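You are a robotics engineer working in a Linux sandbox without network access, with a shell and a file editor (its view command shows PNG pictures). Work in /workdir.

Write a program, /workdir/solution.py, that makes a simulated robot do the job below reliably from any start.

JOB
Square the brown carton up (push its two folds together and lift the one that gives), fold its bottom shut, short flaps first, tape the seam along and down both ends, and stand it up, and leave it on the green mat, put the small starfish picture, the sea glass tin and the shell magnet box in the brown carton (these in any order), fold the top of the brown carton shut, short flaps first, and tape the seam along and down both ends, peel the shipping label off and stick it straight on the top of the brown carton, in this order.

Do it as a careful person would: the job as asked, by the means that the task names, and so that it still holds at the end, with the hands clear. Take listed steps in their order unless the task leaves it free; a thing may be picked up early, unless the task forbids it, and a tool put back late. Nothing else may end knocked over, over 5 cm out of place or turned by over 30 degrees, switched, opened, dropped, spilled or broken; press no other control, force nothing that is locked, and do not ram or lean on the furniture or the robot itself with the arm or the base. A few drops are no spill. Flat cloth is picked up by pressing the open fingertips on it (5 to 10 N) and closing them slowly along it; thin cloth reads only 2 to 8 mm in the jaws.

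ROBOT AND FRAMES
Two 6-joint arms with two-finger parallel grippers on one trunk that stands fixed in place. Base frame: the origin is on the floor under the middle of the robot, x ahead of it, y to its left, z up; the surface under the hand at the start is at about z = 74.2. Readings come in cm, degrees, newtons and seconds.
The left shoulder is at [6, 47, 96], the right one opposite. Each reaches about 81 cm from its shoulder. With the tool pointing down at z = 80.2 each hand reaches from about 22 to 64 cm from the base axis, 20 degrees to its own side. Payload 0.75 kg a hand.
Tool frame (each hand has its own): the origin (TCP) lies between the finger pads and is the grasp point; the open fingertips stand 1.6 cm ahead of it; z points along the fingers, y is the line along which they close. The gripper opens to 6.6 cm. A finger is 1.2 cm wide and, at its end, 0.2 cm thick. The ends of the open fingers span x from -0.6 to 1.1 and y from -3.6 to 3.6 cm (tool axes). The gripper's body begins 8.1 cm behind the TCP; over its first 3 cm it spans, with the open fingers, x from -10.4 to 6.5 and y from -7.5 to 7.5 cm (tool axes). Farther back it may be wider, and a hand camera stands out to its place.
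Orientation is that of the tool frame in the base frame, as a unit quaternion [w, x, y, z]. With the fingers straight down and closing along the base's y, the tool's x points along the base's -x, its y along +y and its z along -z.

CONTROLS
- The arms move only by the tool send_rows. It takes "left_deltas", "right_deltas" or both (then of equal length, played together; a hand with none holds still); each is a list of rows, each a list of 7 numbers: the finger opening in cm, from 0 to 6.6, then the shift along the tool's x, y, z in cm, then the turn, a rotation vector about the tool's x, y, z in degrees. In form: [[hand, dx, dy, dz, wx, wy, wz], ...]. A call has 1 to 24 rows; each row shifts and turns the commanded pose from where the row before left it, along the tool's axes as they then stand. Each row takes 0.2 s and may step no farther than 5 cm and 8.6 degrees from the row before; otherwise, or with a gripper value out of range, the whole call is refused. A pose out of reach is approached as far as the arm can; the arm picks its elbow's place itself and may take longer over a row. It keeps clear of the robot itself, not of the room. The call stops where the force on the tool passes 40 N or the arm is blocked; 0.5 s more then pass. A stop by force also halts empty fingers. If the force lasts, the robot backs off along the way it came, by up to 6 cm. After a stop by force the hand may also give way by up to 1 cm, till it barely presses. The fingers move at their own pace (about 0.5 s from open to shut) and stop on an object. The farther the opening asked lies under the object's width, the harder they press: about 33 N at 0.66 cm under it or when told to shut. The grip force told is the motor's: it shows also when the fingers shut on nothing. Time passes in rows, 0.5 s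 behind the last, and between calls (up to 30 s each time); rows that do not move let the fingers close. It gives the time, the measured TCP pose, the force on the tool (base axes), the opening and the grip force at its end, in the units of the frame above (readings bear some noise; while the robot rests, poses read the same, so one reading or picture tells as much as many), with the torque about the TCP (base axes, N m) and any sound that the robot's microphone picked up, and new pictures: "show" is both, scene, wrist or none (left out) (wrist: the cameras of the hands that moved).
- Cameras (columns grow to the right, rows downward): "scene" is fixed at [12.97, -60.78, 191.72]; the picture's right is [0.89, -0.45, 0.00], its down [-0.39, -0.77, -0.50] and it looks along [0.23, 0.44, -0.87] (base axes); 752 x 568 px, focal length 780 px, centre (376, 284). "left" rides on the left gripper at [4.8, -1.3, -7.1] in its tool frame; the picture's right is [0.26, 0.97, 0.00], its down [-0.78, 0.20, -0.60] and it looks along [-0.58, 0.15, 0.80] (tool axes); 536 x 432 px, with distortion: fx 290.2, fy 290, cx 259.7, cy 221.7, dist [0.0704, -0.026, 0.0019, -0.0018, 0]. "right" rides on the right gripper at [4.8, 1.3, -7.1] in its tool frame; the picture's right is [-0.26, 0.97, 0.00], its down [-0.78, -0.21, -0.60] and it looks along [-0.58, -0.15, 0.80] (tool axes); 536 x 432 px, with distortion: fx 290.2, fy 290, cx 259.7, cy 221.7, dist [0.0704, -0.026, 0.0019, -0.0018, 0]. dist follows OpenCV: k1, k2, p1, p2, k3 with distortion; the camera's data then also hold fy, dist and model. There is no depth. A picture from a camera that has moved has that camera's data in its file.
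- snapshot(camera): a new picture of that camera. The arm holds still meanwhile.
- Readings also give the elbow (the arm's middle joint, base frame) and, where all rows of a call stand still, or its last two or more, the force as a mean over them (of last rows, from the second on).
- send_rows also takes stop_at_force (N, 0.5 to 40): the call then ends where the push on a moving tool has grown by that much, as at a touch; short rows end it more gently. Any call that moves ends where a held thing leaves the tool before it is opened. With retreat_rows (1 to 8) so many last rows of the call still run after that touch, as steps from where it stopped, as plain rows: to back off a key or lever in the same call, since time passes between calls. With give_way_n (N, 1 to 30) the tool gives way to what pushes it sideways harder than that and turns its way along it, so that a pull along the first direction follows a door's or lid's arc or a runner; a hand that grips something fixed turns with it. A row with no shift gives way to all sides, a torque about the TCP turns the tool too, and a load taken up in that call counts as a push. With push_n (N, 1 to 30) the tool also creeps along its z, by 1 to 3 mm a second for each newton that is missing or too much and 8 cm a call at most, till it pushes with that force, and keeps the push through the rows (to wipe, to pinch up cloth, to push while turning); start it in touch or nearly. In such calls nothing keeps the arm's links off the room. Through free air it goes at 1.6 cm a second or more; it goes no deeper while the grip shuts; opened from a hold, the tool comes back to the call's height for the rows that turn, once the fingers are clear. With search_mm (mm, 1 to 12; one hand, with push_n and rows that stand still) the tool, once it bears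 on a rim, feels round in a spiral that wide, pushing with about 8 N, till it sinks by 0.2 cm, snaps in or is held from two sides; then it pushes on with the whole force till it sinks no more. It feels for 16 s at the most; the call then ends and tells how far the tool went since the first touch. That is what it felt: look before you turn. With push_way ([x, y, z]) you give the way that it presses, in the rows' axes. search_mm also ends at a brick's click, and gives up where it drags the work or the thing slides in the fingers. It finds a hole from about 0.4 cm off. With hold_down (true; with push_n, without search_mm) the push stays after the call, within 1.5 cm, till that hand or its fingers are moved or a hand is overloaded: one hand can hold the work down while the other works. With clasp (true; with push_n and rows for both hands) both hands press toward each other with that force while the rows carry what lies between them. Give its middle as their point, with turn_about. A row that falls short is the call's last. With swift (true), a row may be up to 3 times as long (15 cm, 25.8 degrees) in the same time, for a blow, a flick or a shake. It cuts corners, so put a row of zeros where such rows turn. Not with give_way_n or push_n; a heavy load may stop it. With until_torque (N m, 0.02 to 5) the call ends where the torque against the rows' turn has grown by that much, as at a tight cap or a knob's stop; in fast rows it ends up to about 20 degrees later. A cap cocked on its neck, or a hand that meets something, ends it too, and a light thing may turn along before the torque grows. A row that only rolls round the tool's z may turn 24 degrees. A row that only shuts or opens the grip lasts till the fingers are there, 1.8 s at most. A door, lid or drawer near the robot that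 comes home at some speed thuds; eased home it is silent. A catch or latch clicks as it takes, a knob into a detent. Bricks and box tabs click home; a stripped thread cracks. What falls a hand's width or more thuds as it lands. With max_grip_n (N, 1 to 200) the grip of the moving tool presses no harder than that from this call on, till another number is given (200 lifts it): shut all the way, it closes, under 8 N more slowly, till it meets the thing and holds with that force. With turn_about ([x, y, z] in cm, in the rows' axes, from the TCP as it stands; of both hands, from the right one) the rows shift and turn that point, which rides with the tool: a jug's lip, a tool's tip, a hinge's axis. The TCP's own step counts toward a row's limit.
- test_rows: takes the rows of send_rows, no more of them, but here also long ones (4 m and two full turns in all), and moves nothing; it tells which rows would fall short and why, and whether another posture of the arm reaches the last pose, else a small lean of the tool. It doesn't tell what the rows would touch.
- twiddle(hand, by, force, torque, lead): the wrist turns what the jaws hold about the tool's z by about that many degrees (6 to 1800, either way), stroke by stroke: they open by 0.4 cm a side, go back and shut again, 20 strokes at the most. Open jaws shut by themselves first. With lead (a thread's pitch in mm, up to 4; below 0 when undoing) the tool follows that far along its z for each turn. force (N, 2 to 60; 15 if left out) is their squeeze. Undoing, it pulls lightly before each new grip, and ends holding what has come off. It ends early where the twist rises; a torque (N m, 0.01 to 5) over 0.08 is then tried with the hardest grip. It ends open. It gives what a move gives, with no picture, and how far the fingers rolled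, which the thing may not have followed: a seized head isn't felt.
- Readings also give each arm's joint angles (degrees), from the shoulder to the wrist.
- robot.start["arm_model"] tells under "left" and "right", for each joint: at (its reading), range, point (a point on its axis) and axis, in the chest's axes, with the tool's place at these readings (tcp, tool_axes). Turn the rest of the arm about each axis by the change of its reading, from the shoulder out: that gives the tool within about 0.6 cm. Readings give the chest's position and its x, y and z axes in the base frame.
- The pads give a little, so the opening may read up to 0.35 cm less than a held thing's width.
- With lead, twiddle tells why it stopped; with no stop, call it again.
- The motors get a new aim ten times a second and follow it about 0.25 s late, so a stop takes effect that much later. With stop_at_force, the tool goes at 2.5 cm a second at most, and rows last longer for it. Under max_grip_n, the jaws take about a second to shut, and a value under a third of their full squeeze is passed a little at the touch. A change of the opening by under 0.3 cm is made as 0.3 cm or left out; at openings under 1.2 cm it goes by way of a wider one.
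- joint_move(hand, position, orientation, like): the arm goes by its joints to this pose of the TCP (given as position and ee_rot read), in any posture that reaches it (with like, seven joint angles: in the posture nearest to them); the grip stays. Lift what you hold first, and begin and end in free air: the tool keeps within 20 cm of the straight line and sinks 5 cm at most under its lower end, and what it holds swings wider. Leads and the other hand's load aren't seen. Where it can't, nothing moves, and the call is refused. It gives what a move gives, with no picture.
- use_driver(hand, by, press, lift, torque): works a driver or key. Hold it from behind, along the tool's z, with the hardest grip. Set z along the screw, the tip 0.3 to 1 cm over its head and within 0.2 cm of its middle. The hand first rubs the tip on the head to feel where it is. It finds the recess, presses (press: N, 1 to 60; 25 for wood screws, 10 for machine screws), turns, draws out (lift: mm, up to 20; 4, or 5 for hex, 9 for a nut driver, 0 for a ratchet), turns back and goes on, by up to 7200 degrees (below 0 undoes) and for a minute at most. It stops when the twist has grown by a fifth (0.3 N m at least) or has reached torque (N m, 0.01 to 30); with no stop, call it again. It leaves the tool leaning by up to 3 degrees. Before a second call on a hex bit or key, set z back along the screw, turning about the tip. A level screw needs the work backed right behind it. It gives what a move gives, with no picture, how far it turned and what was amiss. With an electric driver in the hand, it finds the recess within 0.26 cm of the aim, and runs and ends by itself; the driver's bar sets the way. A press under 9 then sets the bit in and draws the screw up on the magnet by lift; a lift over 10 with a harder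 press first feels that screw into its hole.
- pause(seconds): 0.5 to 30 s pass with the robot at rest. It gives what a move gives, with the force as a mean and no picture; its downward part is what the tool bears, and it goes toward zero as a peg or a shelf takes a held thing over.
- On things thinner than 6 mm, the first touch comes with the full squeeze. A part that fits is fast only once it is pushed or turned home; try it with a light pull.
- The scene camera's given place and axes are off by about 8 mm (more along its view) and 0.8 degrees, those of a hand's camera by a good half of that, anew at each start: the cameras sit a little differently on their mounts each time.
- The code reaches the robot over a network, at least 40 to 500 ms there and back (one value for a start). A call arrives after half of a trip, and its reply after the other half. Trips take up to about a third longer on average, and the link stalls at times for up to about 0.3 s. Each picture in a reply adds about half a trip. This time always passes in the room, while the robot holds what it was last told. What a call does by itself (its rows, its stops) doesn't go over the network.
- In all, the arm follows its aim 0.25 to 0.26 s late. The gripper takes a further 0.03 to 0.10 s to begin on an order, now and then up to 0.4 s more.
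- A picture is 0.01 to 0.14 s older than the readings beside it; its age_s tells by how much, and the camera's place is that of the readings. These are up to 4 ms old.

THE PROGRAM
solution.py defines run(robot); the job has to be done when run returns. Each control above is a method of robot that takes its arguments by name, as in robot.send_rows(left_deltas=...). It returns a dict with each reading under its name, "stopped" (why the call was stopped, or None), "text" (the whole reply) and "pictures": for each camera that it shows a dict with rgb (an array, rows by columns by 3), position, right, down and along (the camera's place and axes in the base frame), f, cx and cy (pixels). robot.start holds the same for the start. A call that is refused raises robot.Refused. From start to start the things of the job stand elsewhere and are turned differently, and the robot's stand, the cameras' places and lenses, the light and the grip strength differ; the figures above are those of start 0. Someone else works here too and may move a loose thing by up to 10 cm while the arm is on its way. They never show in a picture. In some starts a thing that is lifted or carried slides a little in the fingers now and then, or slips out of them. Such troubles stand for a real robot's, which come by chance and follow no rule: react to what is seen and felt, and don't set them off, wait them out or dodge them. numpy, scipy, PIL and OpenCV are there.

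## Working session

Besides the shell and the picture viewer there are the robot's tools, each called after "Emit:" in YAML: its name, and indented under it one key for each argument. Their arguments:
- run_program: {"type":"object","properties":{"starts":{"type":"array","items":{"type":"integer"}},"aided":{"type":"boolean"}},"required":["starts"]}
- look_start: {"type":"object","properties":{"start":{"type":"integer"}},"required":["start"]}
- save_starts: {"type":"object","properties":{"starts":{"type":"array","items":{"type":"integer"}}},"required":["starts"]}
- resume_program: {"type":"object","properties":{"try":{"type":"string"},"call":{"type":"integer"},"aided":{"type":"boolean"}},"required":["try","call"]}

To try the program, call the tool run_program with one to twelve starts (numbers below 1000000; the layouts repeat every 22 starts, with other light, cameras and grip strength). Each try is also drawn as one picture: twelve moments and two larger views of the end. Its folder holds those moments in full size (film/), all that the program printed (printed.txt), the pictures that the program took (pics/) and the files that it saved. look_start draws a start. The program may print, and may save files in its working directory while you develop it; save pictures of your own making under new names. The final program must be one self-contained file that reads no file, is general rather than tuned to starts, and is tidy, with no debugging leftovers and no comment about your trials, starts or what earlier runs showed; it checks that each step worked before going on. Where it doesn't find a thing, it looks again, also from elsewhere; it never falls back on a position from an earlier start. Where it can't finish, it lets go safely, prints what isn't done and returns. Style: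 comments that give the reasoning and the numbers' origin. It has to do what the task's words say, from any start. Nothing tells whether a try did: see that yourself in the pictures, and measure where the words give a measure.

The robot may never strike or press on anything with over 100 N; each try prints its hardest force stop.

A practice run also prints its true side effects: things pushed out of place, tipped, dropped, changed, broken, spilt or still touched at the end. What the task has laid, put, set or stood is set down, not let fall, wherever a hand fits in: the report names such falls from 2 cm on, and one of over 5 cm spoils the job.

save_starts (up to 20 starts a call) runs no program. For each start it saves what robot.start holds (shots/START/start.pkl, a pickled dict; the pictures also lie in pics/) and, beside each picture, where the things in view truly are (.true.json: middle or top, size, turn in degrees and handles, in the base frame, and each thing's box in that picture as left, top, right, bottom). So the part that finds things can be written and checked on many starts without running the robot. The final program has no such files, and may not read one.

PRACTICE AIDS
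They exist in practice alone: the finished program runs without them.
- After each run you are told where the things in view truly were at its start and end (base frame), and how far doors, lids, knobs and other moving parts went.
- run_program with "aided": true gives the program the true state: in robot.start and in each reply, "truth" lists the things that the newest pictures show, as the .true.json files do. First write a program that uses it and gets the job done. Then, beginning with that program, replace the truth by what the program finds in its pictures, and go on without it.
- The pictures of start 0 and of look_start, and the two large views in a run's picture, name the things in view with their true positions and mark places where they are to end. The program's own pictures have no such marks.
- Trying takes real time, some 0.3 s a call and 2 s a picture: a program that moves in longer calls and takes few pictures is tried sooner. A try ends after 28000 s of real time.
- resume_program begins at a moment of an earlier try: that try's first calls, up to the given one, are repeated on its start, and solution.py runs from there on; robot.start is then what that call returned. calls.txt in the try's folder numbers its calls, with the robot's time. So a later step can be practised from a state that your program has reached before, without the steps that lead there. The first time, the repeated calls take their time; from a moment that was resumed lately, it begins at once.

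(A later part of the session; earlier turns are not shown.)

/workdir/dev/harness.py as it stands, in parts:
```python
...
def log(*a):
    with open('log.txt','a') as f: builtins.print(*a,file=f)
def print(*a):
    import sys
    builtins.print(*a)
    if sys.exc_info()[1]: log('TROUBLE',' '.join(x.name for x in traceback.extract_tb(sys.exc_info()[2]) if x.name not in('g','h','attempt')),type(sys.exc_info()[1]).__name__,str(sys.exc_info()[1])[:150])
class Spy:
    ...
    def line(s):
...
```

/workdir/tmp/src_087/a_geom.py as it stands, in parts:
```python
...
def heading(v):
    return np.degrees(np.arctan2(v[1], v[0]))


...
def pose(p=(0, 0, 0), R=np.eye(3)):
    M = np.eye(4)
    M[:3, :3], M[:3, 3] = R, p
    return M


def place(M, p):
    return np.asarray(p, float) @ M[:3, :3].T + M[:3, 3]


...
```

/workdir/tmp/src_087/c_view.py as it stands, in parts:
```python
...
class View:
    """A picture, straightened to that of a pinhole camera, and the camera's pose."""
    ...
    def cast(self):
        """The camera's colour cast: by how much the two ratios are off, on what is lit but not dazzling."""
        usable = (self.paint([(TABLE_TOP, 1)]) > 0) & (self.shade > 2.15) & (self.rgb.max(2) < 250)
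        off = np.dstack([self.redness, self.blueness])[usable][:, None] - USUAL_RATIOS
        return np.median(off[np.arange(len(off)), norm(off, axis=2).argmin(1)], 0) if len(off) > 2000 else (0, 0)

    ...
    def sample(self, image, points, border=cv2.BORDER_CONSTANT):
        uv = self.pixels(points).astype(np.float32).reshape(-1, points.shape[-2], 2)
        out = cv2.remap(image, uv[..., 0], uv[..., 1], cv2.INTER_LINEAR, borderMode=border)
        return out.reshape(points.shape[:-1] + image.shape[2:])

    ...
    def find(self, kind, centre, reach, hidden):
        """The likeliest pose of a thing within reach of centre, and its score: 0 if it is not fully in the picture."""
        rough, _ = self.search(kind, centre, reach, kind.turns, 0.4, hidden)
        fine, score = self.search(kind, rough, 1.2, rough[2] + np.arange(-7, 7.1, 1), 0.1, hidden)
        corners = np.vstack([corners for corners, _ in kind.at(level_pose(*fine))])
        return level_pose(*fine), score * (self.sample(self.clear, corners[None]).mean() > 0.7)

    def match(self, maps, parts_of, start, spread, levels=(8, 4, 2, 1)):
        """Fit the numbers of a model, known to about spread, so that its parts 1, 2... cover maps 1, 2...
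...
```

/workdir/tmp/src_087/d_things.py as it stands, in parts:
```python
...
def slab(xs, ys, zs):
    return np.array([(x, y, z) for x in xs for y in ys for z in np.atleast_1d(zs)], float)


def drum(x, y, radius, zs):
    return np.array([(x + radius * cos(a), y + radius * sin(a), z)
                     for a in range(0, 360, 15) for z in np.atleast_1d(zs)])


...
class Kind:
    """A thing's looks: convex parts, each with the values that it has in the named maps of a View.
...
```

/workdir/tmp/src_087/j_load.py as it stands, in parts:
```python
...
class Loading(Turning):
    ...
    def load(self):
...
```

```bash
cd /workdir && for f in runs/07[5-9]*/log.txt runs/08*/log.txt; do python3 - "$f" <<'E'
import sys,re
L=open(sys.argv[1]).read().split('\n'); step=''
for i,l in enumerate(L):
    if l.startswith('=='): step=l.split()[1]
    if 'held thing left' in l and 'right hand' in l and step.startswith(('tape','clear')):
        nxt=[re.sub(r'\s+',' ',m)[:110] for m in L[i+1:i+3]]
        end=[m for m in L if m.startswith(('==','GAVE'))][-1][:20]
        print(sys.argv[1].split('/')[1],step,l.split()[0],[n for n in nxt if ' r[' in n][:1],end)
E
done; ls -d runs/07[5-9]* runs/08* | wc -l; grep -n "OVER" src/*.py | cut -c1-150
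```

```text
076_start32 tape2 659 ['660 r[ 48.8 -30.6 111.3] e[ 0.1 -0.1 0.1] F[-1 0 -1] g5'] GAVE UP fold2
078_start26 tape2 929 ['929 r[ 55.5 -42.6 84.7] e[ 0.2 -0.2 -0.8] F[0 0 1] g0'] GAVE UP fold2
078_start26 tape2 982 ['984 r[ 51.9 -31.7 125.5] e[ 0. -0. -0.1] F[-1 0 1] g5'] GAVE UP fold2
078_start26 tape2 1081 ['1083 r[ 51. -44.1 117.4] e[0. 0.1 0.1] F[-2 0 -2] g5'] GAVE UP fold2
079_start29 tape 486 ['487 r[ 56. -42. 113.3] e[0. 0. 0.] F[-2 1 0] g4.96'] GAVE UP fold2
082_start35 tape 400 ['401 r[ 45.8 -43.1 89.2] e[ 0.1 -0.1 0.1] F[0 0 0] g4.95'] == end call 968 t 19
084_start58 tape2 777 ['777 r[ 57.8 -49. 86.5] e[0.2 0.8 1. ] F[-3 1 1] g0.00'] == end call 953 t 19
086_start20 tape 671 ['671 r[ 52.4 -40. 81.7] e[-0.5 2. 0.7] F[-1 0 -1] g0.00'] == peel call 1228 t 
086_start20 tape 808 ['808 r[ 53.5 -42.2 82. ] e[ 0.7 -0.1 1.1] F[ 0 0 -1] g0.00'] == peel call 1228 t 
086_start92 tape2 723 ['723 r[ 58. -51.5 77.4] e[0.6 0.1 0.9] F[0 0 0] g0.00'] == peel call 863 t 1
122
src/h_gun.py:8:OVER, BESIDE = (7, 6, 30), (17, 4, 45)  # clear of the carton: see gun_pose()
src/h_tape.py:135:        self.go({right: self.gun_pose(*OVER)}, 2, 4)
src/h_tape.py:151:        self.travel(right, self.gun_pose(*OVER))
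```

```bash
cd /workdir && ls runs/085_start92/pics | grep png | sed 's/.png//g' | sort -n | tail -75 | tr '\n' ' '; cat runs/085_start92/printed.txt; wc -l runs/085_start92/calls.txt; cat src/c_view.py
```

```text
771_left 776_left 782_left 799_scene 812_left 825_scene 848_scene 856_scene 873_right 891_right 898_right 901_scene 933_scene 956_right 965_right 970_scene 973_right 976_right 979_right 982_right 985_right 988_right 992_right 995_right 998_right 1001_right 1013_scene 1015_scene 1019_left 1024_right 1034_scene 1042_scene 1053_left 1061_left 1071_scene 1126_scene 1128_scene 1131_right 1134_scene 1137_right 1140_right 1143_right 1146_right 1149_right 1152_right 1156_right 1159_right 1162_right 1165_right 1173_scene 1176_right 1179_scene 1182_right 1185_right 1188_right 1191_right 1194_right 1197_right 1201_right 1204_right 1207_right 1210_right 1218_scene 1221_right 1224_scene 1227_right 1230_right 1233_right 1236_right 1239_right 1242_right 1246_right 1249_right 1252_right 1255_right Trouble on the way to fold and tape its top: the tape gun was not found.
Trouble on the way to leave the tape gun in its place: the tape gun was not found.
Trouble on the way to leave the tape gun in its place: the tape gun was not found.
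Trouble on the way to leave the tape gun in its place: the tape gun was not found.
Not done: leave the tape gun in its place.
1210 runs/085_start92/calls.txt
# ----------------------------------------------------------------------------
# Pictures: colour maps, and the fit of a painted model to them.
# ----------------------------------------------------------------------------
TABLE_TOP = np.array([(x, y, TABLE) for x in (23, 59) for y in (-58, 58)])  # the part that is in plain view
USUAL_RATIOS = np.array([(-0.04, -0.03), (0.18, -0.32), (-0.42, -0.18)])  # of table, carton and mat: see tones()


def ramp(value, low, high):
    return np.clip((value - low) / (high - low), 0, 1)


def tones(log):
    """Log colour as brightness, at half weight because shadows change it, and two ratios that they do not."""
    return log.mean(-1) / 2, log[..., 0] - log[..., 1], log[..., 2] - log[..., 1]


class View:
    """A picture, straightened to that of a pinhole camera, and the camera's pose."""

    def __init__(self, picture, cast=(0, 0)):
        f = picture["f"]
        self.K = np.array([[f, 0, picture["cx"]], [0, picture.get("fy", f), picture["cy"]], [0, 0, 1]])
        self.rgb = cv2.undistort(np.ascontiguousarray(picture["rgb"]), self.K, vec(*picture.get("dist", [0] * 5)))
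        self.pose = pose(picture["position"], axes(picture["along"], x=vec(*picture["right"])))
        self.clear = cv2.erode(np.float32(self.rgb.max(2) > 0), np.ones((7, 7)), borderValue=0)
        log = np.log(cv2.GaussianBlur(self.rgb.astype(np.float32), (0, 0), 0.7) + 8)
        self.shade, self.redness, self.blueness = _, red, blue = tones(log - np.float32((cast[0], 0, cast[1])))
        self.card = ramp(red - blue, 0.2, 0.4)  # carton 0.5, tape 1.0, table and paper under 0.2
        self.paper = 1 - self.card
        self.orange = ramp(red - blue, 0.7, 0.9)
        self.blue = ramp(blue - red, 0.3, 0.5) * ramp(blue, 0.1, 0.18)  # the gun's hub and handle
        green = ramp(-red - blue, 0.2, 0.45) * ramp(-blue, 0.02, 0.07)
        self.green = cv2.morphologyEx(green, cv2.MORPH_CLOSE, np.ones((5, 5)))  # across the mat's grid lines
        self.mat = np.maximum(self.green, self.card / 2)  # under the carton there may or may not be mat

    def cast(self):
        """The camera's colour cast: by how much the two ratios are off, on what is lit but not dazzling."""
        usable = (self.paint([(TABLE_TOP, 1)]) > 0) & (self.shade > 2.15) & (self.rgb.max(2) < 250)
        off = np.dstack([self.redness, self.blueness])[usable][:, None] - USUAL_RATIOS
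        return np.median(off[np.arange(len(off)), norm(off, axis=2).argmin(1)], 0) if len(off) > 2000 else (0, 0)

    def hide(self, shapes):
        """Leave out what these parts of the robot may cover, except where it has a thing's colour."""
        coloured = np.maximum.reduce([self.card, self.green, self.blue]) > 0.5
        self.clear *= (self.paint([(corners, 1) for corners in shapes]) == 0) | coloured

    def pixels(self, points):
        c = place(inv(self.pose), points) @ self.K.T
        return c[..., :2] / np.maximum(c[..., 2:], 0.1)

    def sample(self, image, points, border=cv2.BORDER_CONSTANT):
        uv = self.pixels(points).astype(np.float32).reshape(-1, points.shape[-2], 2)
        out = cv2.remap(image, uv[..., 0], uv[..., 1], cv2.INTER_LINEAR, borderMode=border)
        return out.reshape(points.shape[:-1] + image.shape[2:])

    def outline(self, corners):
        """The convex outline in pixels of a set of corners, without what lies behind the camera."""
        depth = (corners - self.pose[:3, 3]) @ self.pose[:3, 2] - 3
        if depth.min() < 0:
            i, k = np.nonzero((depth[:, None] > 0) & (depth < 0))
            cuts = corners[i] + (corners[k] - corners[i]) * (depth[i] / (depth[i] - depth[k]))[:, None]
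            corners = np.vstack([corners[depth > 0], cuts])
        return cv2.convexHull(self.pixels(corners).astype(np.float32))[:, 0] if len(corners) else np.zeros((1, 2))

    def paint(self, parts, corner=(0, 0), size=None, scale=1.0):
        """The number of the last of the parts, (corners, number), that covers each pixel of a window."""
        image = np.zeros(size or self.clear.shape, np.uint8)
        for corners, number in parts:
            points = (self.outline(corners) + 0.5 - corner) * scale - 0.5
            cv2.fillPoly(image, [np.round(points * 16).astype(np.int32)], number, shift=4)
        return image

    def search(self, kind, centre, reach, turns, cell, hidden=False):
        """Correlate a thing's pattern with the picture seen from above: the best (x, y, turn) and its score."""
        image, (pattern, corner) = np.dstack([getattr(self, name) for name in kind.maps]), kind.pattern(cell)
        shown = (self.clear > 0) & np.logical_not(hidden)
        bare = shown & (self.card < 0.5) & (self.paint([(TABLE_TOP, 1)]) > 0)
        table = np.median(image[bare if bare.sum() > 2000 else shown], 0)
        image = np.where(shown[..., None], image, table).astype(np.float32)
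        if kind.maps[0] == "shade":  # shadows, and the dark beyond the table's edge, would outweigh a pale thing
            image[..., 0] = np.maximum(image[..., 0], table[0] + pattern[..., 0].min() - 0.1)
        spare, best = int(reach / cell), (None, -np.inf)
        xs, ys = (corner[k] + cell * np.arange(-spare, pattern.shape[1 - k] + spare) for k in (0, 1))
        spots = np.stack(np.meshgrid(xs, ys, [kind.level]), -1)[:, :, 0]
        for turn in turns:
            M = level_pose(*centre[:2], turn)
            seen = cv2.GaussianBlur(self.sample(image, place(M, spots), cv2.BORDER_REPLICATE), (0, 0), 0.2 / cell)
            gain = cv2.matchTemplate(seen, pattern, cv2.TM_CCOEFF) / ((pattern - pattern.mean((0, 1))) ** 2).sum()
            likeness = cv2.matchTemplate(seen, pattern, cv2.TM_CCOEFF_NORMED) ** 2 + 1e-6
            score = 2 * gain * likeness / (likeness + gain ** 2)  # 1 only for the same pattern at the same contrast
            row, column = np.unravel_index(score.argmax(), score.shape)
            if score.max() > best[1]:
                best = vec(*place(M, cell * vec(column - spare, row - spare, 0))[:2], turn), score.max()
        return best

    def find(self, kind, centre, reach, hidden):
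        """The likeliest pose of a thing within reach of centre, and its score: 0 if it is not fully in the picture."""
        rough, _ = self.search(kind, centre, reach, kind.turns, 0.4, hidden)
        fine, score = self.search(kind, rough, 1.2, rough[2] + np.arange(-7, 7.1, 1), 0.1, hidden)
        corners = np.vstack([corners for corners, _ in kind.at(level_pose(*fine))])
        return level_pose(*fine), score * (self.sample(self.clear, corners[None]).mean() > 0.7)

    def match(self, maps, parts_of, start, spread, levels=(8, 4, 2, 1)):
        """Fit the numbers of a model, known to about spread, so that its parts 1, 2... cover maps 1, 2...

        Gauss-Newton on blurred pictures, from coarse to fine.  Returns the numbers and the share of
        the model's visible area that agrees with the picture.
        """
        p, spread, shape = vec(*start), vec(*spread), np.array(self.clear.shape[::-1])

        def corners(p):
            return np.clip(self.pixels(np.vstack([c for c, _ in parts_of(p)])), -shape, 2 * shape)

        for level in levels:
            at = corners(p)
            low = np.clip(at.min(0) - 5 * level - 3, 0, shape - 8).astype(int)
            size = np.maximum((np.minimum(at.max(0) + 5 * level + 3, shape) - low) // level, 1).astype(int)
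            window = np.s_[low[1]:low[1] + size[1] * level, low[0]:low[0] + size[0] * level]

            def shrink(image):
                return cv2.GaussianBlur(cv2.resize(image, tuple(size), interpolation=cv2.INTER_AREA), (0, 0), 1)

            def painted(p):
                image = self.paint(parts_of(p), low, (3 * size[1], 3 * size[0]), 3 / level)
                return np.array([shrink(np.float32(image == k + 1)) for k in range(len(maps))])

            care = shrink(self.clear[window])
            seen = np.array([shrink((m * self.clear)[window]) for m in maps]) / np.maximum(care, 0.05)
            nudges = [d / 100 for d in np.diag(spread)]
            nudges = [d * min(100, level / max(norm(corners(p + d) - at, axis=1).mean(), 1e-6)) / 2 for d in nudges]
            for _ in range(8):
                model = painted(p)
                slopes = np.array([((painted(p + d) - painted(p - d)) * care).ravel() / (2 * d.sum()) for d in nudges])
                weight = 0.5 * level ** 2  # at full size this trusts each 15 px of outline to 0.7 px
                step = np.linalg.solve(weight * slopes @ slopes.T + np.diag(spread ** -2),
                                       weight * slopes @ ((seen - model) * care).ravel() + (start - p) / spread ** 2)
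                p = p + step
                if (np.abs(step) < 0.2 * np.sum(nudges, 0)).all():
                    break
        self.misfit = float((np.abs(seen - model) * care).sum() * level ** 2)
        return p, float((np.minimum(seen, model) * care).sum() / max((model * care).sum(), 20))
```

```bash
cd /workdir && python3 - <<'E'
import cv2,numpy as np
P='/workdir/runs/085_start92/pics/'
ims=[cv2.resize(cv2.imread(P+n+'.png'),(536,432)) for n in ('956_right','965_right','970_scene','973_right','976_right','979_right')]
cv2.imwrite('/workdir/tmp/m.png',np.vstack([np.hstack(ims[:3]),np.hstack(ims[3:])]))
E
grep -n snapshot runs/085_start92/calls.txt | sed -n '70,90p' | awk '{printf "%s:%s ",$1,$2}'
```

```text
665:665:1308.0 668:668:1312.6 673:673:1317.9 679:679:1324.2 683:683:1328.0 689:689:1334.6 706:706:1355.1 721:721:1377.5 726:726:1388.2 732:732:1394.7 749:749:1417.3 762:762:1437.5 775:775:1471.1 798:798:1532.0 806:806:1552.1 823:823:1579.6 841:841:1599.2 848:848:1613.7 851:851:1617.5 883:883:1670.4 906:906:1720.6 
```

View /workdir/tmp/m.png

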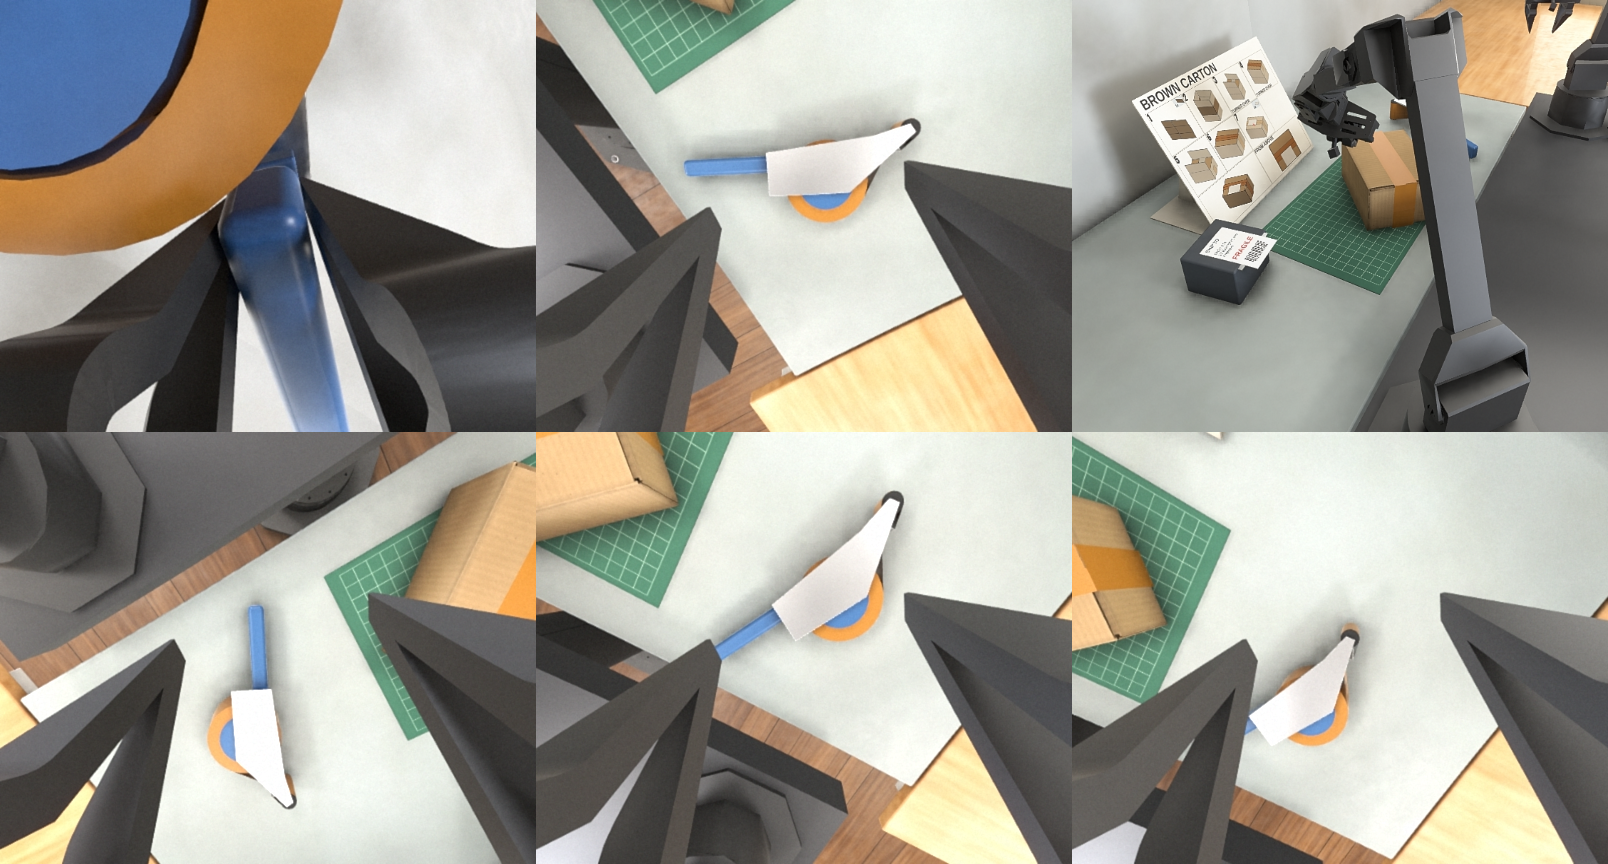

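```bash
cd /workdir && python3 - <<'E'
import glob,re
for f in sorted(glob.glob('/workdir/runs/08[46]_start*/log.txt')):
    L=[l for l in open(f).read().split('\n') if not l.startswith('    T')]
    ks=[i for i,l in enumerate(L) if 'in hand' in l]
    for a,b in zip(ks,ks[1:]):
        if b-a<14:
            out=[]
            for l in L[a+1:b]:
                g=re.match(r'(\d+) +r\[(.*?)\] e\[(.*?)\]',l)
                if g: out.append('%.0f:%.1f'%(float(g.group(2).split()[2]),float(g.group(3).split()[2]))); x=g.group(2).split()[:2]
            print(f.split('/')[-2][-2:],' '.join(out),x); break
E
sed -n 1,125p dev/harness.py | cut -c1-220
```

```text
39 85:-0.8 82:-0.3 94:-0.9 96:-0.9 ['47.4', '-12.5']
45 85:-0.2 83:0.3 95:-0.2 97:-0.2 ['44.9', '-11.8']
52 85:-0.5 82:0.0 95:-0.5 97:-0.2 ['45.2', '-12.1']
58 85:-0.2 82:0.1 95:-0.5 97:-0.4 ['45.1', '-12.2']
59 85:-0.7 82:-0.3 94:-0.9 97:-0.6 ['46.8', '-12.3']
60 85:-0.4 82:-0.1 95:-0.5 97:-0.3 ['46.6', '-12.6']
61 85:-0.7 82:-0.1 94:-1.0 97:-0.4 ['47.', '-12.3']
62 85:-0.5 82:-0.1 95:-0.7 97:-0.3 ['45.', '-12.7']
63 85:-0.0 83:0.3 95:-0.4 97:-0.2 ['45.1', '-12.6']
69 85:-0.6 82:-0.2 95:-0.7 97:-0.4 ['45.1', '-12.2']
77 85:-0.6 82:0.1 94:-1.2 96:-1.2 ['47.7', '-13.9']
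79 85:-0.5 82:-0.1 95:-0.7 97:-0.2 ['44.6', '-12.9']
20 85:-0.6 82:-0.1 95:-0.8 97:-0.4 ['44.7', '-13.']
92 85:-0.5 82:-0.3 95:-0.8 97:-0.5 ['45.', '-13.6']
93 85:-0.9 82:-0.3 94:-0.9 97:-0.7 ['44.5', '-12.8']
96 85:-0.6 82:-0.1 95:-0.8 97:-0.5 ['44.7', '-12.7']
# ======================= DEV HARNESS =======================
import pickle, time, traceback, glob
np.set_printoptions(precision=1, suppress=True, linewidth=200)
import builtins
def log(*a):
    with open('log.txt','a') as f: builtins.print(*a,file=f)
def print(*a):
    import sys
    builtins.print(*a)
    if sys.exc_info()[1]: log('TROUBLE',' '.join(x.name for x in traceback.extract_tb(sys.exc_info()[2]) if x.name not in('g','h','attempt')),type(sys.exc_info()[1]).__name__,str(sys.exc_info()[1])[:150])
class Spy:
    def __init__(s,robot,n=0):
        s._r=robot; s.start=robot.start; s.Refused=robot.Refused; s.n=n; s.tr={}; s.job=None; s.rd=np.eye(4); s.quiet=False; s.last=None; s.seen(robot.start)
    def seen(s,o):
        s.fresh={t['name'].replace('brown carton ',''):dict(t) for t in o.get('truth',[])}
        j=s.job
        if j and j.sightings and 'green mat' in s.tr and j.mat is not None and hasattr(j,'calibrated'):
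            T=j.mat@inv(level_pose(*s.tr['green mat']['top'][:2],0))
            for n,t in s.fresh.items():
                if n!='green mat':
                    for k in('centre','top','handles'):
                        if k in t and np.size(t[k]) and not isinstance(t[k][0],dict): t[k]=np.round(place(T,t[k]),1).tolist()
                    if 'yaw' in t: t['yaw']+=heading(T[:,0])
        s.tr.update(s.fresh)
    def line(s):
        m='    T '+' '.join(''.join(w[0] for w in n.split()[:2])+':%.0f'%t['now'] for n,t in sorted(s.fresh.items()) if 'now' in t and abs(t['now'])>1.5 and n not in('right wall','back wall'))
        c=s.fresh.get('brown carton')
        if c: m+=' C%s y%.0f t%.0f'%(c['centre'],c['yaw'],c['tilt'])
        g=s.fresh.get('blue tape gun'); j=s.job
        if g and j and j.right.weight and g.get('handles'):
            G=inv(j.gun_grip@inv(s.rd)); h=g['handles'][0]; h=h['at'] if isinstance(h,dict) else h
            a,b=place(inv(G),vec(*g['centre']))-(0,0,76.9),place(inv(G),vec(*h))-(0,0,76.9); d=a-b
            m+=' G[%.1f %.1f %.1f] tw%.0f,%.0f'%(*a,heading(d)-heading((9.38,1.66)),heading((d[0],d[2])))
        if m!=s.last: log(m)
        s.last=m
    def __getattr__(s,name):
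        def call(**kw):
            if name=='send_rows' and SHOW and not s.quiet and 'show' not in kw: kw['show']=SHOW
            o=getattr(s._r,name)(**kw); s.n+=1; s.seen(o)
            for l in o['text'].split('\n'):
                if l and not l.startswith(('left_','right_','chest','time','left joints','right joints','taken','stopped','stops so far')): log(s.n,'!!',l[:200])
            if o.get('stopped'): log(s.n,'STOP',o['stopped'][:130])
            if name=='send_rows' and not s.quiet:
                out=''
                for a in s.job.arms:
                    if a.name+'_deltas' in kw:
                        r=a.fk(np.delete(o[a.name+'_joint angles'],2)+a.zero); p=place(r,a.point); s.rd=r if a.name=='right' else s.rd
                        out+=' %s%s e%s F%s g%.2f'%(a.name[0],np.round(p,1),np.round(p-place(a.aim,a.point),1),np.round(o[a.name+'_wrist_force']).astype(int),o[a.name+'_gripper_width'])
                log(s.n,out)
                if s.fresh: s.line()
            return o
        return call
SHOW=None
KINDS={k.name:k for k in list(globals().values()) if isinstance(k,Kind)}
def flat(v):
    if isinstance(v,Kind): return '__kind:'+v.name
    if isinstance(v,dict): return {flat(k):flat(x) for k,x in v.items()}
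    if isinstance(v,(list,tuple,set)): return type(v)(flat(x) for x in v)
    if hasattr(v,'__dict__') and type(v).__name__ in globals(): return {'__cls':type(v).__name__,'__id':id(v),**flat(v.__dict__)}
    return v
def unflat(v,seen):
    if isinstance(v,str) and v.startswith('__kind:'): return KINDS[v[7:]]
    if isinstance(v,dict) and '__cls' in v:
        if v['__id'] not in seen:
            o=seen[v['__id']]=object.__new__(globals()[v['__cls']]); o.__dict__.update({k:unflat(x,seen) for k,x in v.items() if not k.startswith('__')})
        return seen[v['__id']]
    if isinstance(v,dict): return {unflat(k,seen):unflat(x,seen) for k,x in v.items()}
    if isinstance(v,(list,tuple,set)): return type(v)(unflat(x,seen) for x in v)
    return v
def key(o): return 'ck_%s.pkl'%'_'.join('%.1f'%x for x in (*o['left_position'],*o['right_position']))
def state(j): return flat({k:v for k,v in j.__dict__.items() if k not in('robot','reply')})
def ckpt(j,name):
    pickle.dump((j.robot.n,j.reply['time_s'],name,j.robot.tr,state(j)),open('ck_%d.pkl'%j.robot.n,'wb')); log('==',name,'call',j.robot.n,'t %.0f'%j.reply['time_s'])
def begin(robot,cls,ck=None):
    spy=Spy(robot)
    if 'scene' not in spy.start.get('pictures',{}): spy.start={**spy.start,'pictures':pickle.load(open('/workdir/shots/0/start.pkl','rb'))['pictures']}
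    j=cls(spy); spy.job=j; j.at=None
    if ck:
        best=None
        for f in glob.glob('/workdir/runs/%s/ck_%d.pkl'%ck if isinstance(ck,tuple) else '/workdir/runs/%s_*/ck_*.pkl'%ck):
            c=pickle.load(open(f,'rb')); d=c[4]; e=np.abs(d['left']['motors']-j.left.motors).sum()+np.abs(d['right']['motors']-j.right.motors).sum()+abs(c[1]-robot.start['time_s'])
            if best is None or e<best[0]: best=e,f,c
        spy.n,_,name,t,d=best[2]; spy.tr={**t,**spy.tr}; j.__dict__.update(unflat(d,{})); j.at=name; j.scene_as_told=d.get('scene_as_told',j.scene); log('resumed',best[1],name,'%.1f'%best[0])
        for a in j.arms: a.__dict__.update({**Arm(a.name).__dict__,**a.__dict__})
    return j
def snap(j,c='scene'): j.robot.snapshot(camera=c); j.robot.line()
def hush(f):
    def g(s,*a,**k):
        q=s.robot.quiet; s.robot.quiet=True
        try: return f(s,*a,**k)
        finally: s.robot.quiet=q
    return g
for _n in ('travel','settle'): setattr(Mover,_n,hush(getattr(Mover,_n)))
def after(cls,name,g):
    f=getattr(cls,name)
    def h(s,*a,**k):
        t=time.process_time()
        try: r=f(s,*a,**k)
        except Trouble as e: log('  ',name,'raised',e); raise
        g(s,r,time.process_time()-t,*a,**k); return r
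    setattr(cls,name,h)
def true_carton(j):
    t=j.robot.tr; c=t.get('brown carton'); i=t.get('inside')
    if not i: return ''
    s=t['left wall']['now'] if 'left wall' in t else 0
    if j.carton.stance=='lying':
        p=vec(*c['centre'])+rot(Z,c['yaw'])@X*7.5*cos(s) if 'brown carton' in j.robot.fresh else vec(*i['top'])+rot(Z,i['yaw'])@vec(7.5*cos(s),4.24,0)
    else: p=vec(*c['centre'])+rot(Z,c['yaw']+(s if j.carton.stance=='on flaps' else -s))@X*7.6
    k=j.carton; return 'err [%.1f %.1f] turn %.1f skew %.0f'%(k.x-p[0],k.y-p[1],wrap(k.turn-(c or i)['yaw'],180),k.skew-s)+('' if 'brown carton' in j.robot.fresh else ' (stale)')
def show_carton(j,*a,**k):
    c=j.carton; log('   carton [%.1f %.1f] turn %.1f skew %.0f'%(c.x,c.y,c.turn,c.skew),np.round(c.flaps),true_carton(j),'agree %.2f'%MATCH[-1][0],'misfit %.0f'%MATCH[-1][1],'cpu %.1f'%a[1]); j.robot.line()
MATCH=[]
after(View,'match',lambda s,r,t,*a,**k: MATCH.append((r[1],s.misfit)))
after(Sight,'find_carton',show_carton); after(Sight,'find_mat',show_carton)
def _cal(j,r,t,*a):
    j.calibrated=1
    m=j.robot.tr.get('green mat'); log('   calib',[sum(s[0] is a for s in j.sightings) for a in j.arms],'mat',j.mat[:2,3]-(m['top'][:2] if m else 0),'%.1f'%heading(j.mat[:,0]),j.left.zero,j.right.zero); show_carton(j,r,t
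after(Sight,'calibrate',_cal)
TRUE={'starfish picture':'small starfish picture','tape gun':'blue tape gun'}
def _spot(j,r,t,view,kind,*a):
    M,view.score=r
    T=j.robot.tr.get(TRUE.get(kind.name,kind.name))
    if view.score<0.35: log('   spot',kind.name,'none %.2f'%view.score)
    else: log('   spot',kind.name,'%.2f'%view.score,M[:2,3],'%.0f'%heading(M[:,0]),*(['err',M[:2,3]-T['centre'][:2],'%.0f'%wrap(heading(M[:,0])-T['yaw']-90*(kind is LABEL))] if T else []))
after(Sight,'spot',_spot)
```

```bash
cd /workdir && cat > tmp/up.py <<'E'
import glob,json,sys,os
exec(''.join(open(f).read() for f in sorted(glob.glob('/workdir/src/[a-y]_*.py'))))
def pic(p):
    d=json.load(open(p[:-4]+'.json')); d['rgb']=cv2.imread(p)[...,::-1]; return d
def view(d,n):
    return View(pic(f'{d}/pics/{n}.png'),View(pic(f'{d}/pics/000_'+n.split('_')[1]+'.png')).cast())
E
cat > tmp/up1.py <<'E'
exec(open('/workdir/tmp/up.py').read())
K=Kind("u",78,[(slab((-15.35,-5.3),(0.7,2.7),(75.8,77.9)),(1,0)),(drum(3.9,-0.8,5.4,(74.4,79.2)),(0,1)),(drum(3.9,-0.8,3.7,79.2),(1,0)),
  (np.array([(-5.3,-1.3,79.8),(-5.3,4,79.8),(6,-1.3,79.8),(15,5.5,79.8)]),(0,0))],maps=["blue","orange"])
ims=[]
for n in ('965_right','973_right','976_right'):
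    v=view('/workdir/runs/085_start92',n); M,s=v.find(K,(48,-42),15,False); print(n,M[:2,3],heading(M[:,0]),s,v.pose[:3,3])
    xs,ys=np.arange(-18,18,0.04),np.arange(9,-9,-0.04)
    for z in (79.7,):
        im=v.sample(v.rgb,place(M,np.stack(np.meshgrid(xs,ys,[z]),-1)[:,:,0]))[...,::-1].copy()
        for x in range(-16,18,2): cv2.line(im,(int((x+18)/0.04),0),(int((x+18)/0.04),450),(0,0,255) if x==0 else (0,160,0),1)
        for y in range(-8,9,2): cv2.line(im,(0,int((9-y)/0.04)),(900,int((9-y)/0.04)),(0,0,255) if y==0 else (0,160,0),1)
        ims.append(im)
cv2.imwrite('/workdir/tmp/m.png',np.vstack(ims))
E
python3 tmp/up1.py
```

```text
965_right [ 39.54680616 -42.42727958] -28.000000000000004 0.85806835 [ 40.45 -39.12 117.74]
973_right [ 40.23351229 -40.42137202] -27.000000000000014 0.614153 [ 23.81 -31.25 117.25]
976_right [ 38.73551173 -42.43284827] -28.000000000000004 0.8401406 [ 41.86 -38.91 116.71]
```

View /workdir/tmp/m.png

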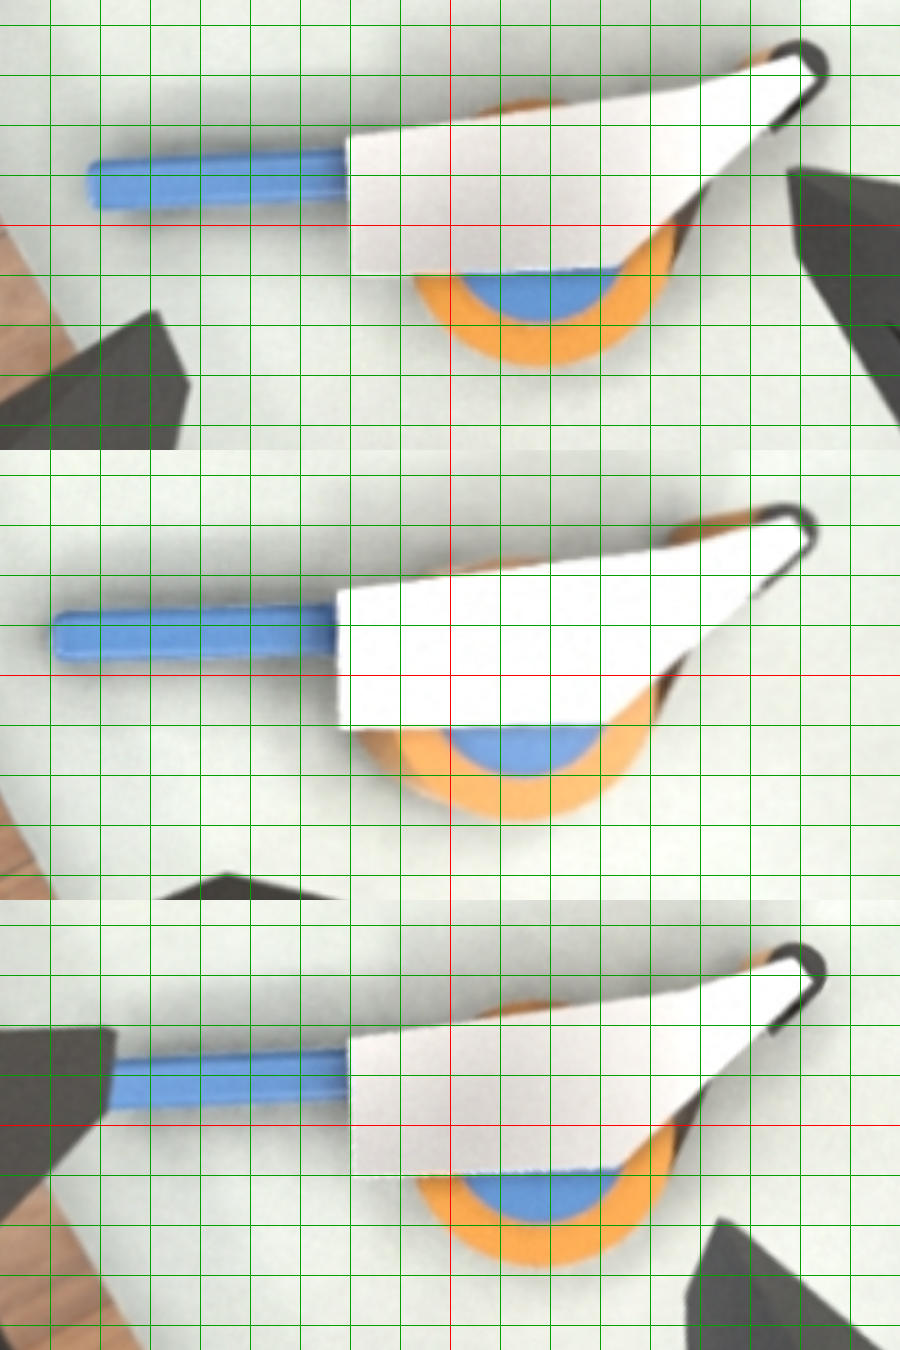

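```bash
cd /workdir && sed -n 20,127p src/a_geom.py; cat dev/mk.sh; cat dev/dry_*.py | cut -c1-220
```

```text
class Shortfall(Trouble):
    """An arm did not get where it was sent."""


class Caught(Trouble):
    """The tape gun has been pushed out of its seat in the fingers."""


class Slipped(Trouble):
    """A hand has lost what it held."""


def vec(*a):
    return np.array(a, float)


def unit(v):
    return np.asarray(v, float) / norm(v)


def cos(deg):
    return np.cos(np.radians(deg))


def sin(deg):
    return np.sin(np.radians(deg))


def wrap(deg, period=360):
    return (deg + period / 2) % period - period / 2


def heading(v):
    return np.degrees(np.arctan2(v[1], v[0]))


def rot(axis, deg):
    return rot_exp(unit(axis) * deg)


def rot_exp(w):
    return cv2.Rodrigues(np.radians(np.asarray(w, float)))[0]


def rot_log(R):
    return np.degrees(Rotation.from_matrix(R).as_rotvec())


def axes(z, x=None, y=None):
    """The rotation with this z axis and with x (or y) as near to the given one as can be."""
    z = unit(z)
    x = unit(np.cross(y, z)) if x is None else unit(x - z * (x @ z))
    return np.column_stack([x, np.cross(z, x), z])


def pose(p=(0, 0, 0), R=np.eye(3)):
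    M = np.eye(4)
    M[:3, :3], M[:3, 3] = R, p
    return M


def place(M, p):
    return np.asarray(p, float) @ M[:3, :3].T + M[:3, 3]


def level_pose(x, y, turn, z=0.0):
    return pose((x, y, z), rot(Z, turn))


def block(M, half):
    return place(M, SIGNS * half)


def shifted(M, d):
    return pose(M[:3, 3] + d, M[:3, :3])


def blend(A, B, t):
    return pose(A[:3, 3] * (1 - t) + B[:3, 3] * t, A[:3, :3] @ rot_exp(rot_log(A[:3, :3].T @ B[:3, :3]) * t))


def steps_between(A, B, step, turn):
    far, angle = norm(A[:3, 3] - B[:3, 3]), norm(rot_log(A[:3, :3].T @ B[:3, :3]))
    return int(max(1, np.ceil(far / step), np.ceil(angle / turn)))


def densify(paths, step, turn):
    """Fill in poses along paths of equal length, which stay in time with each other."""
    out = [[] for _ in paths]
    for i in range(len(paths[0]) - 1):
        n = max(steps_between(p[i], p[i + 1], step, turn) for p in paths)
        for o, p in zip(out, paths):
            o += [blend(p[i], p[i + 1], k / n) for k in range(1, n + 1)]
    return out


def solve(misses, start, scale, rounds=8):
    """Gauss-Newton: the numbers that make the misses least, where misses far over scale count little."""
    p = vec(*start)
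    for _ in range(rounds):
        now = misses(p)
        slopes = np.array([(misses(p + d) - now) / 1e-5 for d in 1e-5 * np.eye(len(p))])
        weighted = slopes / (1 + (now / scale) ** 2)
        p = p - np.linalg.solve(weighted @ slopes.T + 1e-9 * np.eye(len(p)), weighted @ now)
    return p


#!/bin/bash
cd /workdir; cat src/[a-y]_*.py dev/harness.py "$@" > solution.py; python3 -m py_compile solution.py
def _take(s,reply,f=Mover.__dict__.get('_t0') or Mover.take):
    f(s,reply); s.heard+='rip snap' if s.right.weight and s.carton and place(inv(s.carton.rim),place(s.right.aim,s.right.point))[0]<-21 else 'rip'
if '_t0' not in Mover.__dict__: Mover._t0=Mover.take
Mover.take=_take
Mover.feel=lambda s,arm,way,reach,*a,**k:(s.go({arm:shifted(arm.aim,way*reach/2)}),True)[1]
Closing.fit_gun=lambda s,*a:(vec(0,0,0,float(os.environ.get('SW',np.random.uniform(1,11)))),1)
Sight.is_still_there=lambda s,*a:True
Labelling.check_label=lambda s:None
def _spot(s,view,kind,*a,f=Sight.spot):
    r=f(s,view,kind,*a)
    return (s.places[GUN]@level_pose(*np.random.normal(size=3)*(0.2,0.2,1)),1) if kind is GUN and s.gun_home is not None else r
Sight.spot=_spot; g['label_shows']=lambda *a:False
def _fc(s,n=[0]):
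    s.look_from(s.left,s.carton.frame[:3,3],33) or 1/0; return 30*sum(k not in s.places for k in ITEMS)
Loading.floor_covered=_fc
V.redness=V.blueness=0; V.sample=lambda s,im,p:np.full(p.shape[1],1 if p.shape[1]==20 else 0)
def _lf(s,*a,f=Sight.__dict__.get('_lf0') or Sight.look_from):
    v=f(s,*a)
    if v is None: builtins.print('   no look',a[1],a[3:4])
    return v
if '_lf0' not in Sight.__dict__: Sight._lf0=Sight.look_from
Sight.look_from=_lf

Closing.leg_length=lambda s,arm:6
def _plan(start,goal,cl,margin=3.0,f=g.get('_plan0') or g['plan']):
    try: return f(start,goal,cl,margin)
    except Trouble:
        import traceback
        print('NOWAY',[x.name for x in traceback.extract_stack()][-6:-1],np.round(start),np.round(goal),np.round(cl(joint_line([start,goal],8)),1)); raise
g.setdefault('_plan0',g['plan']); g['plan']=_plan
```

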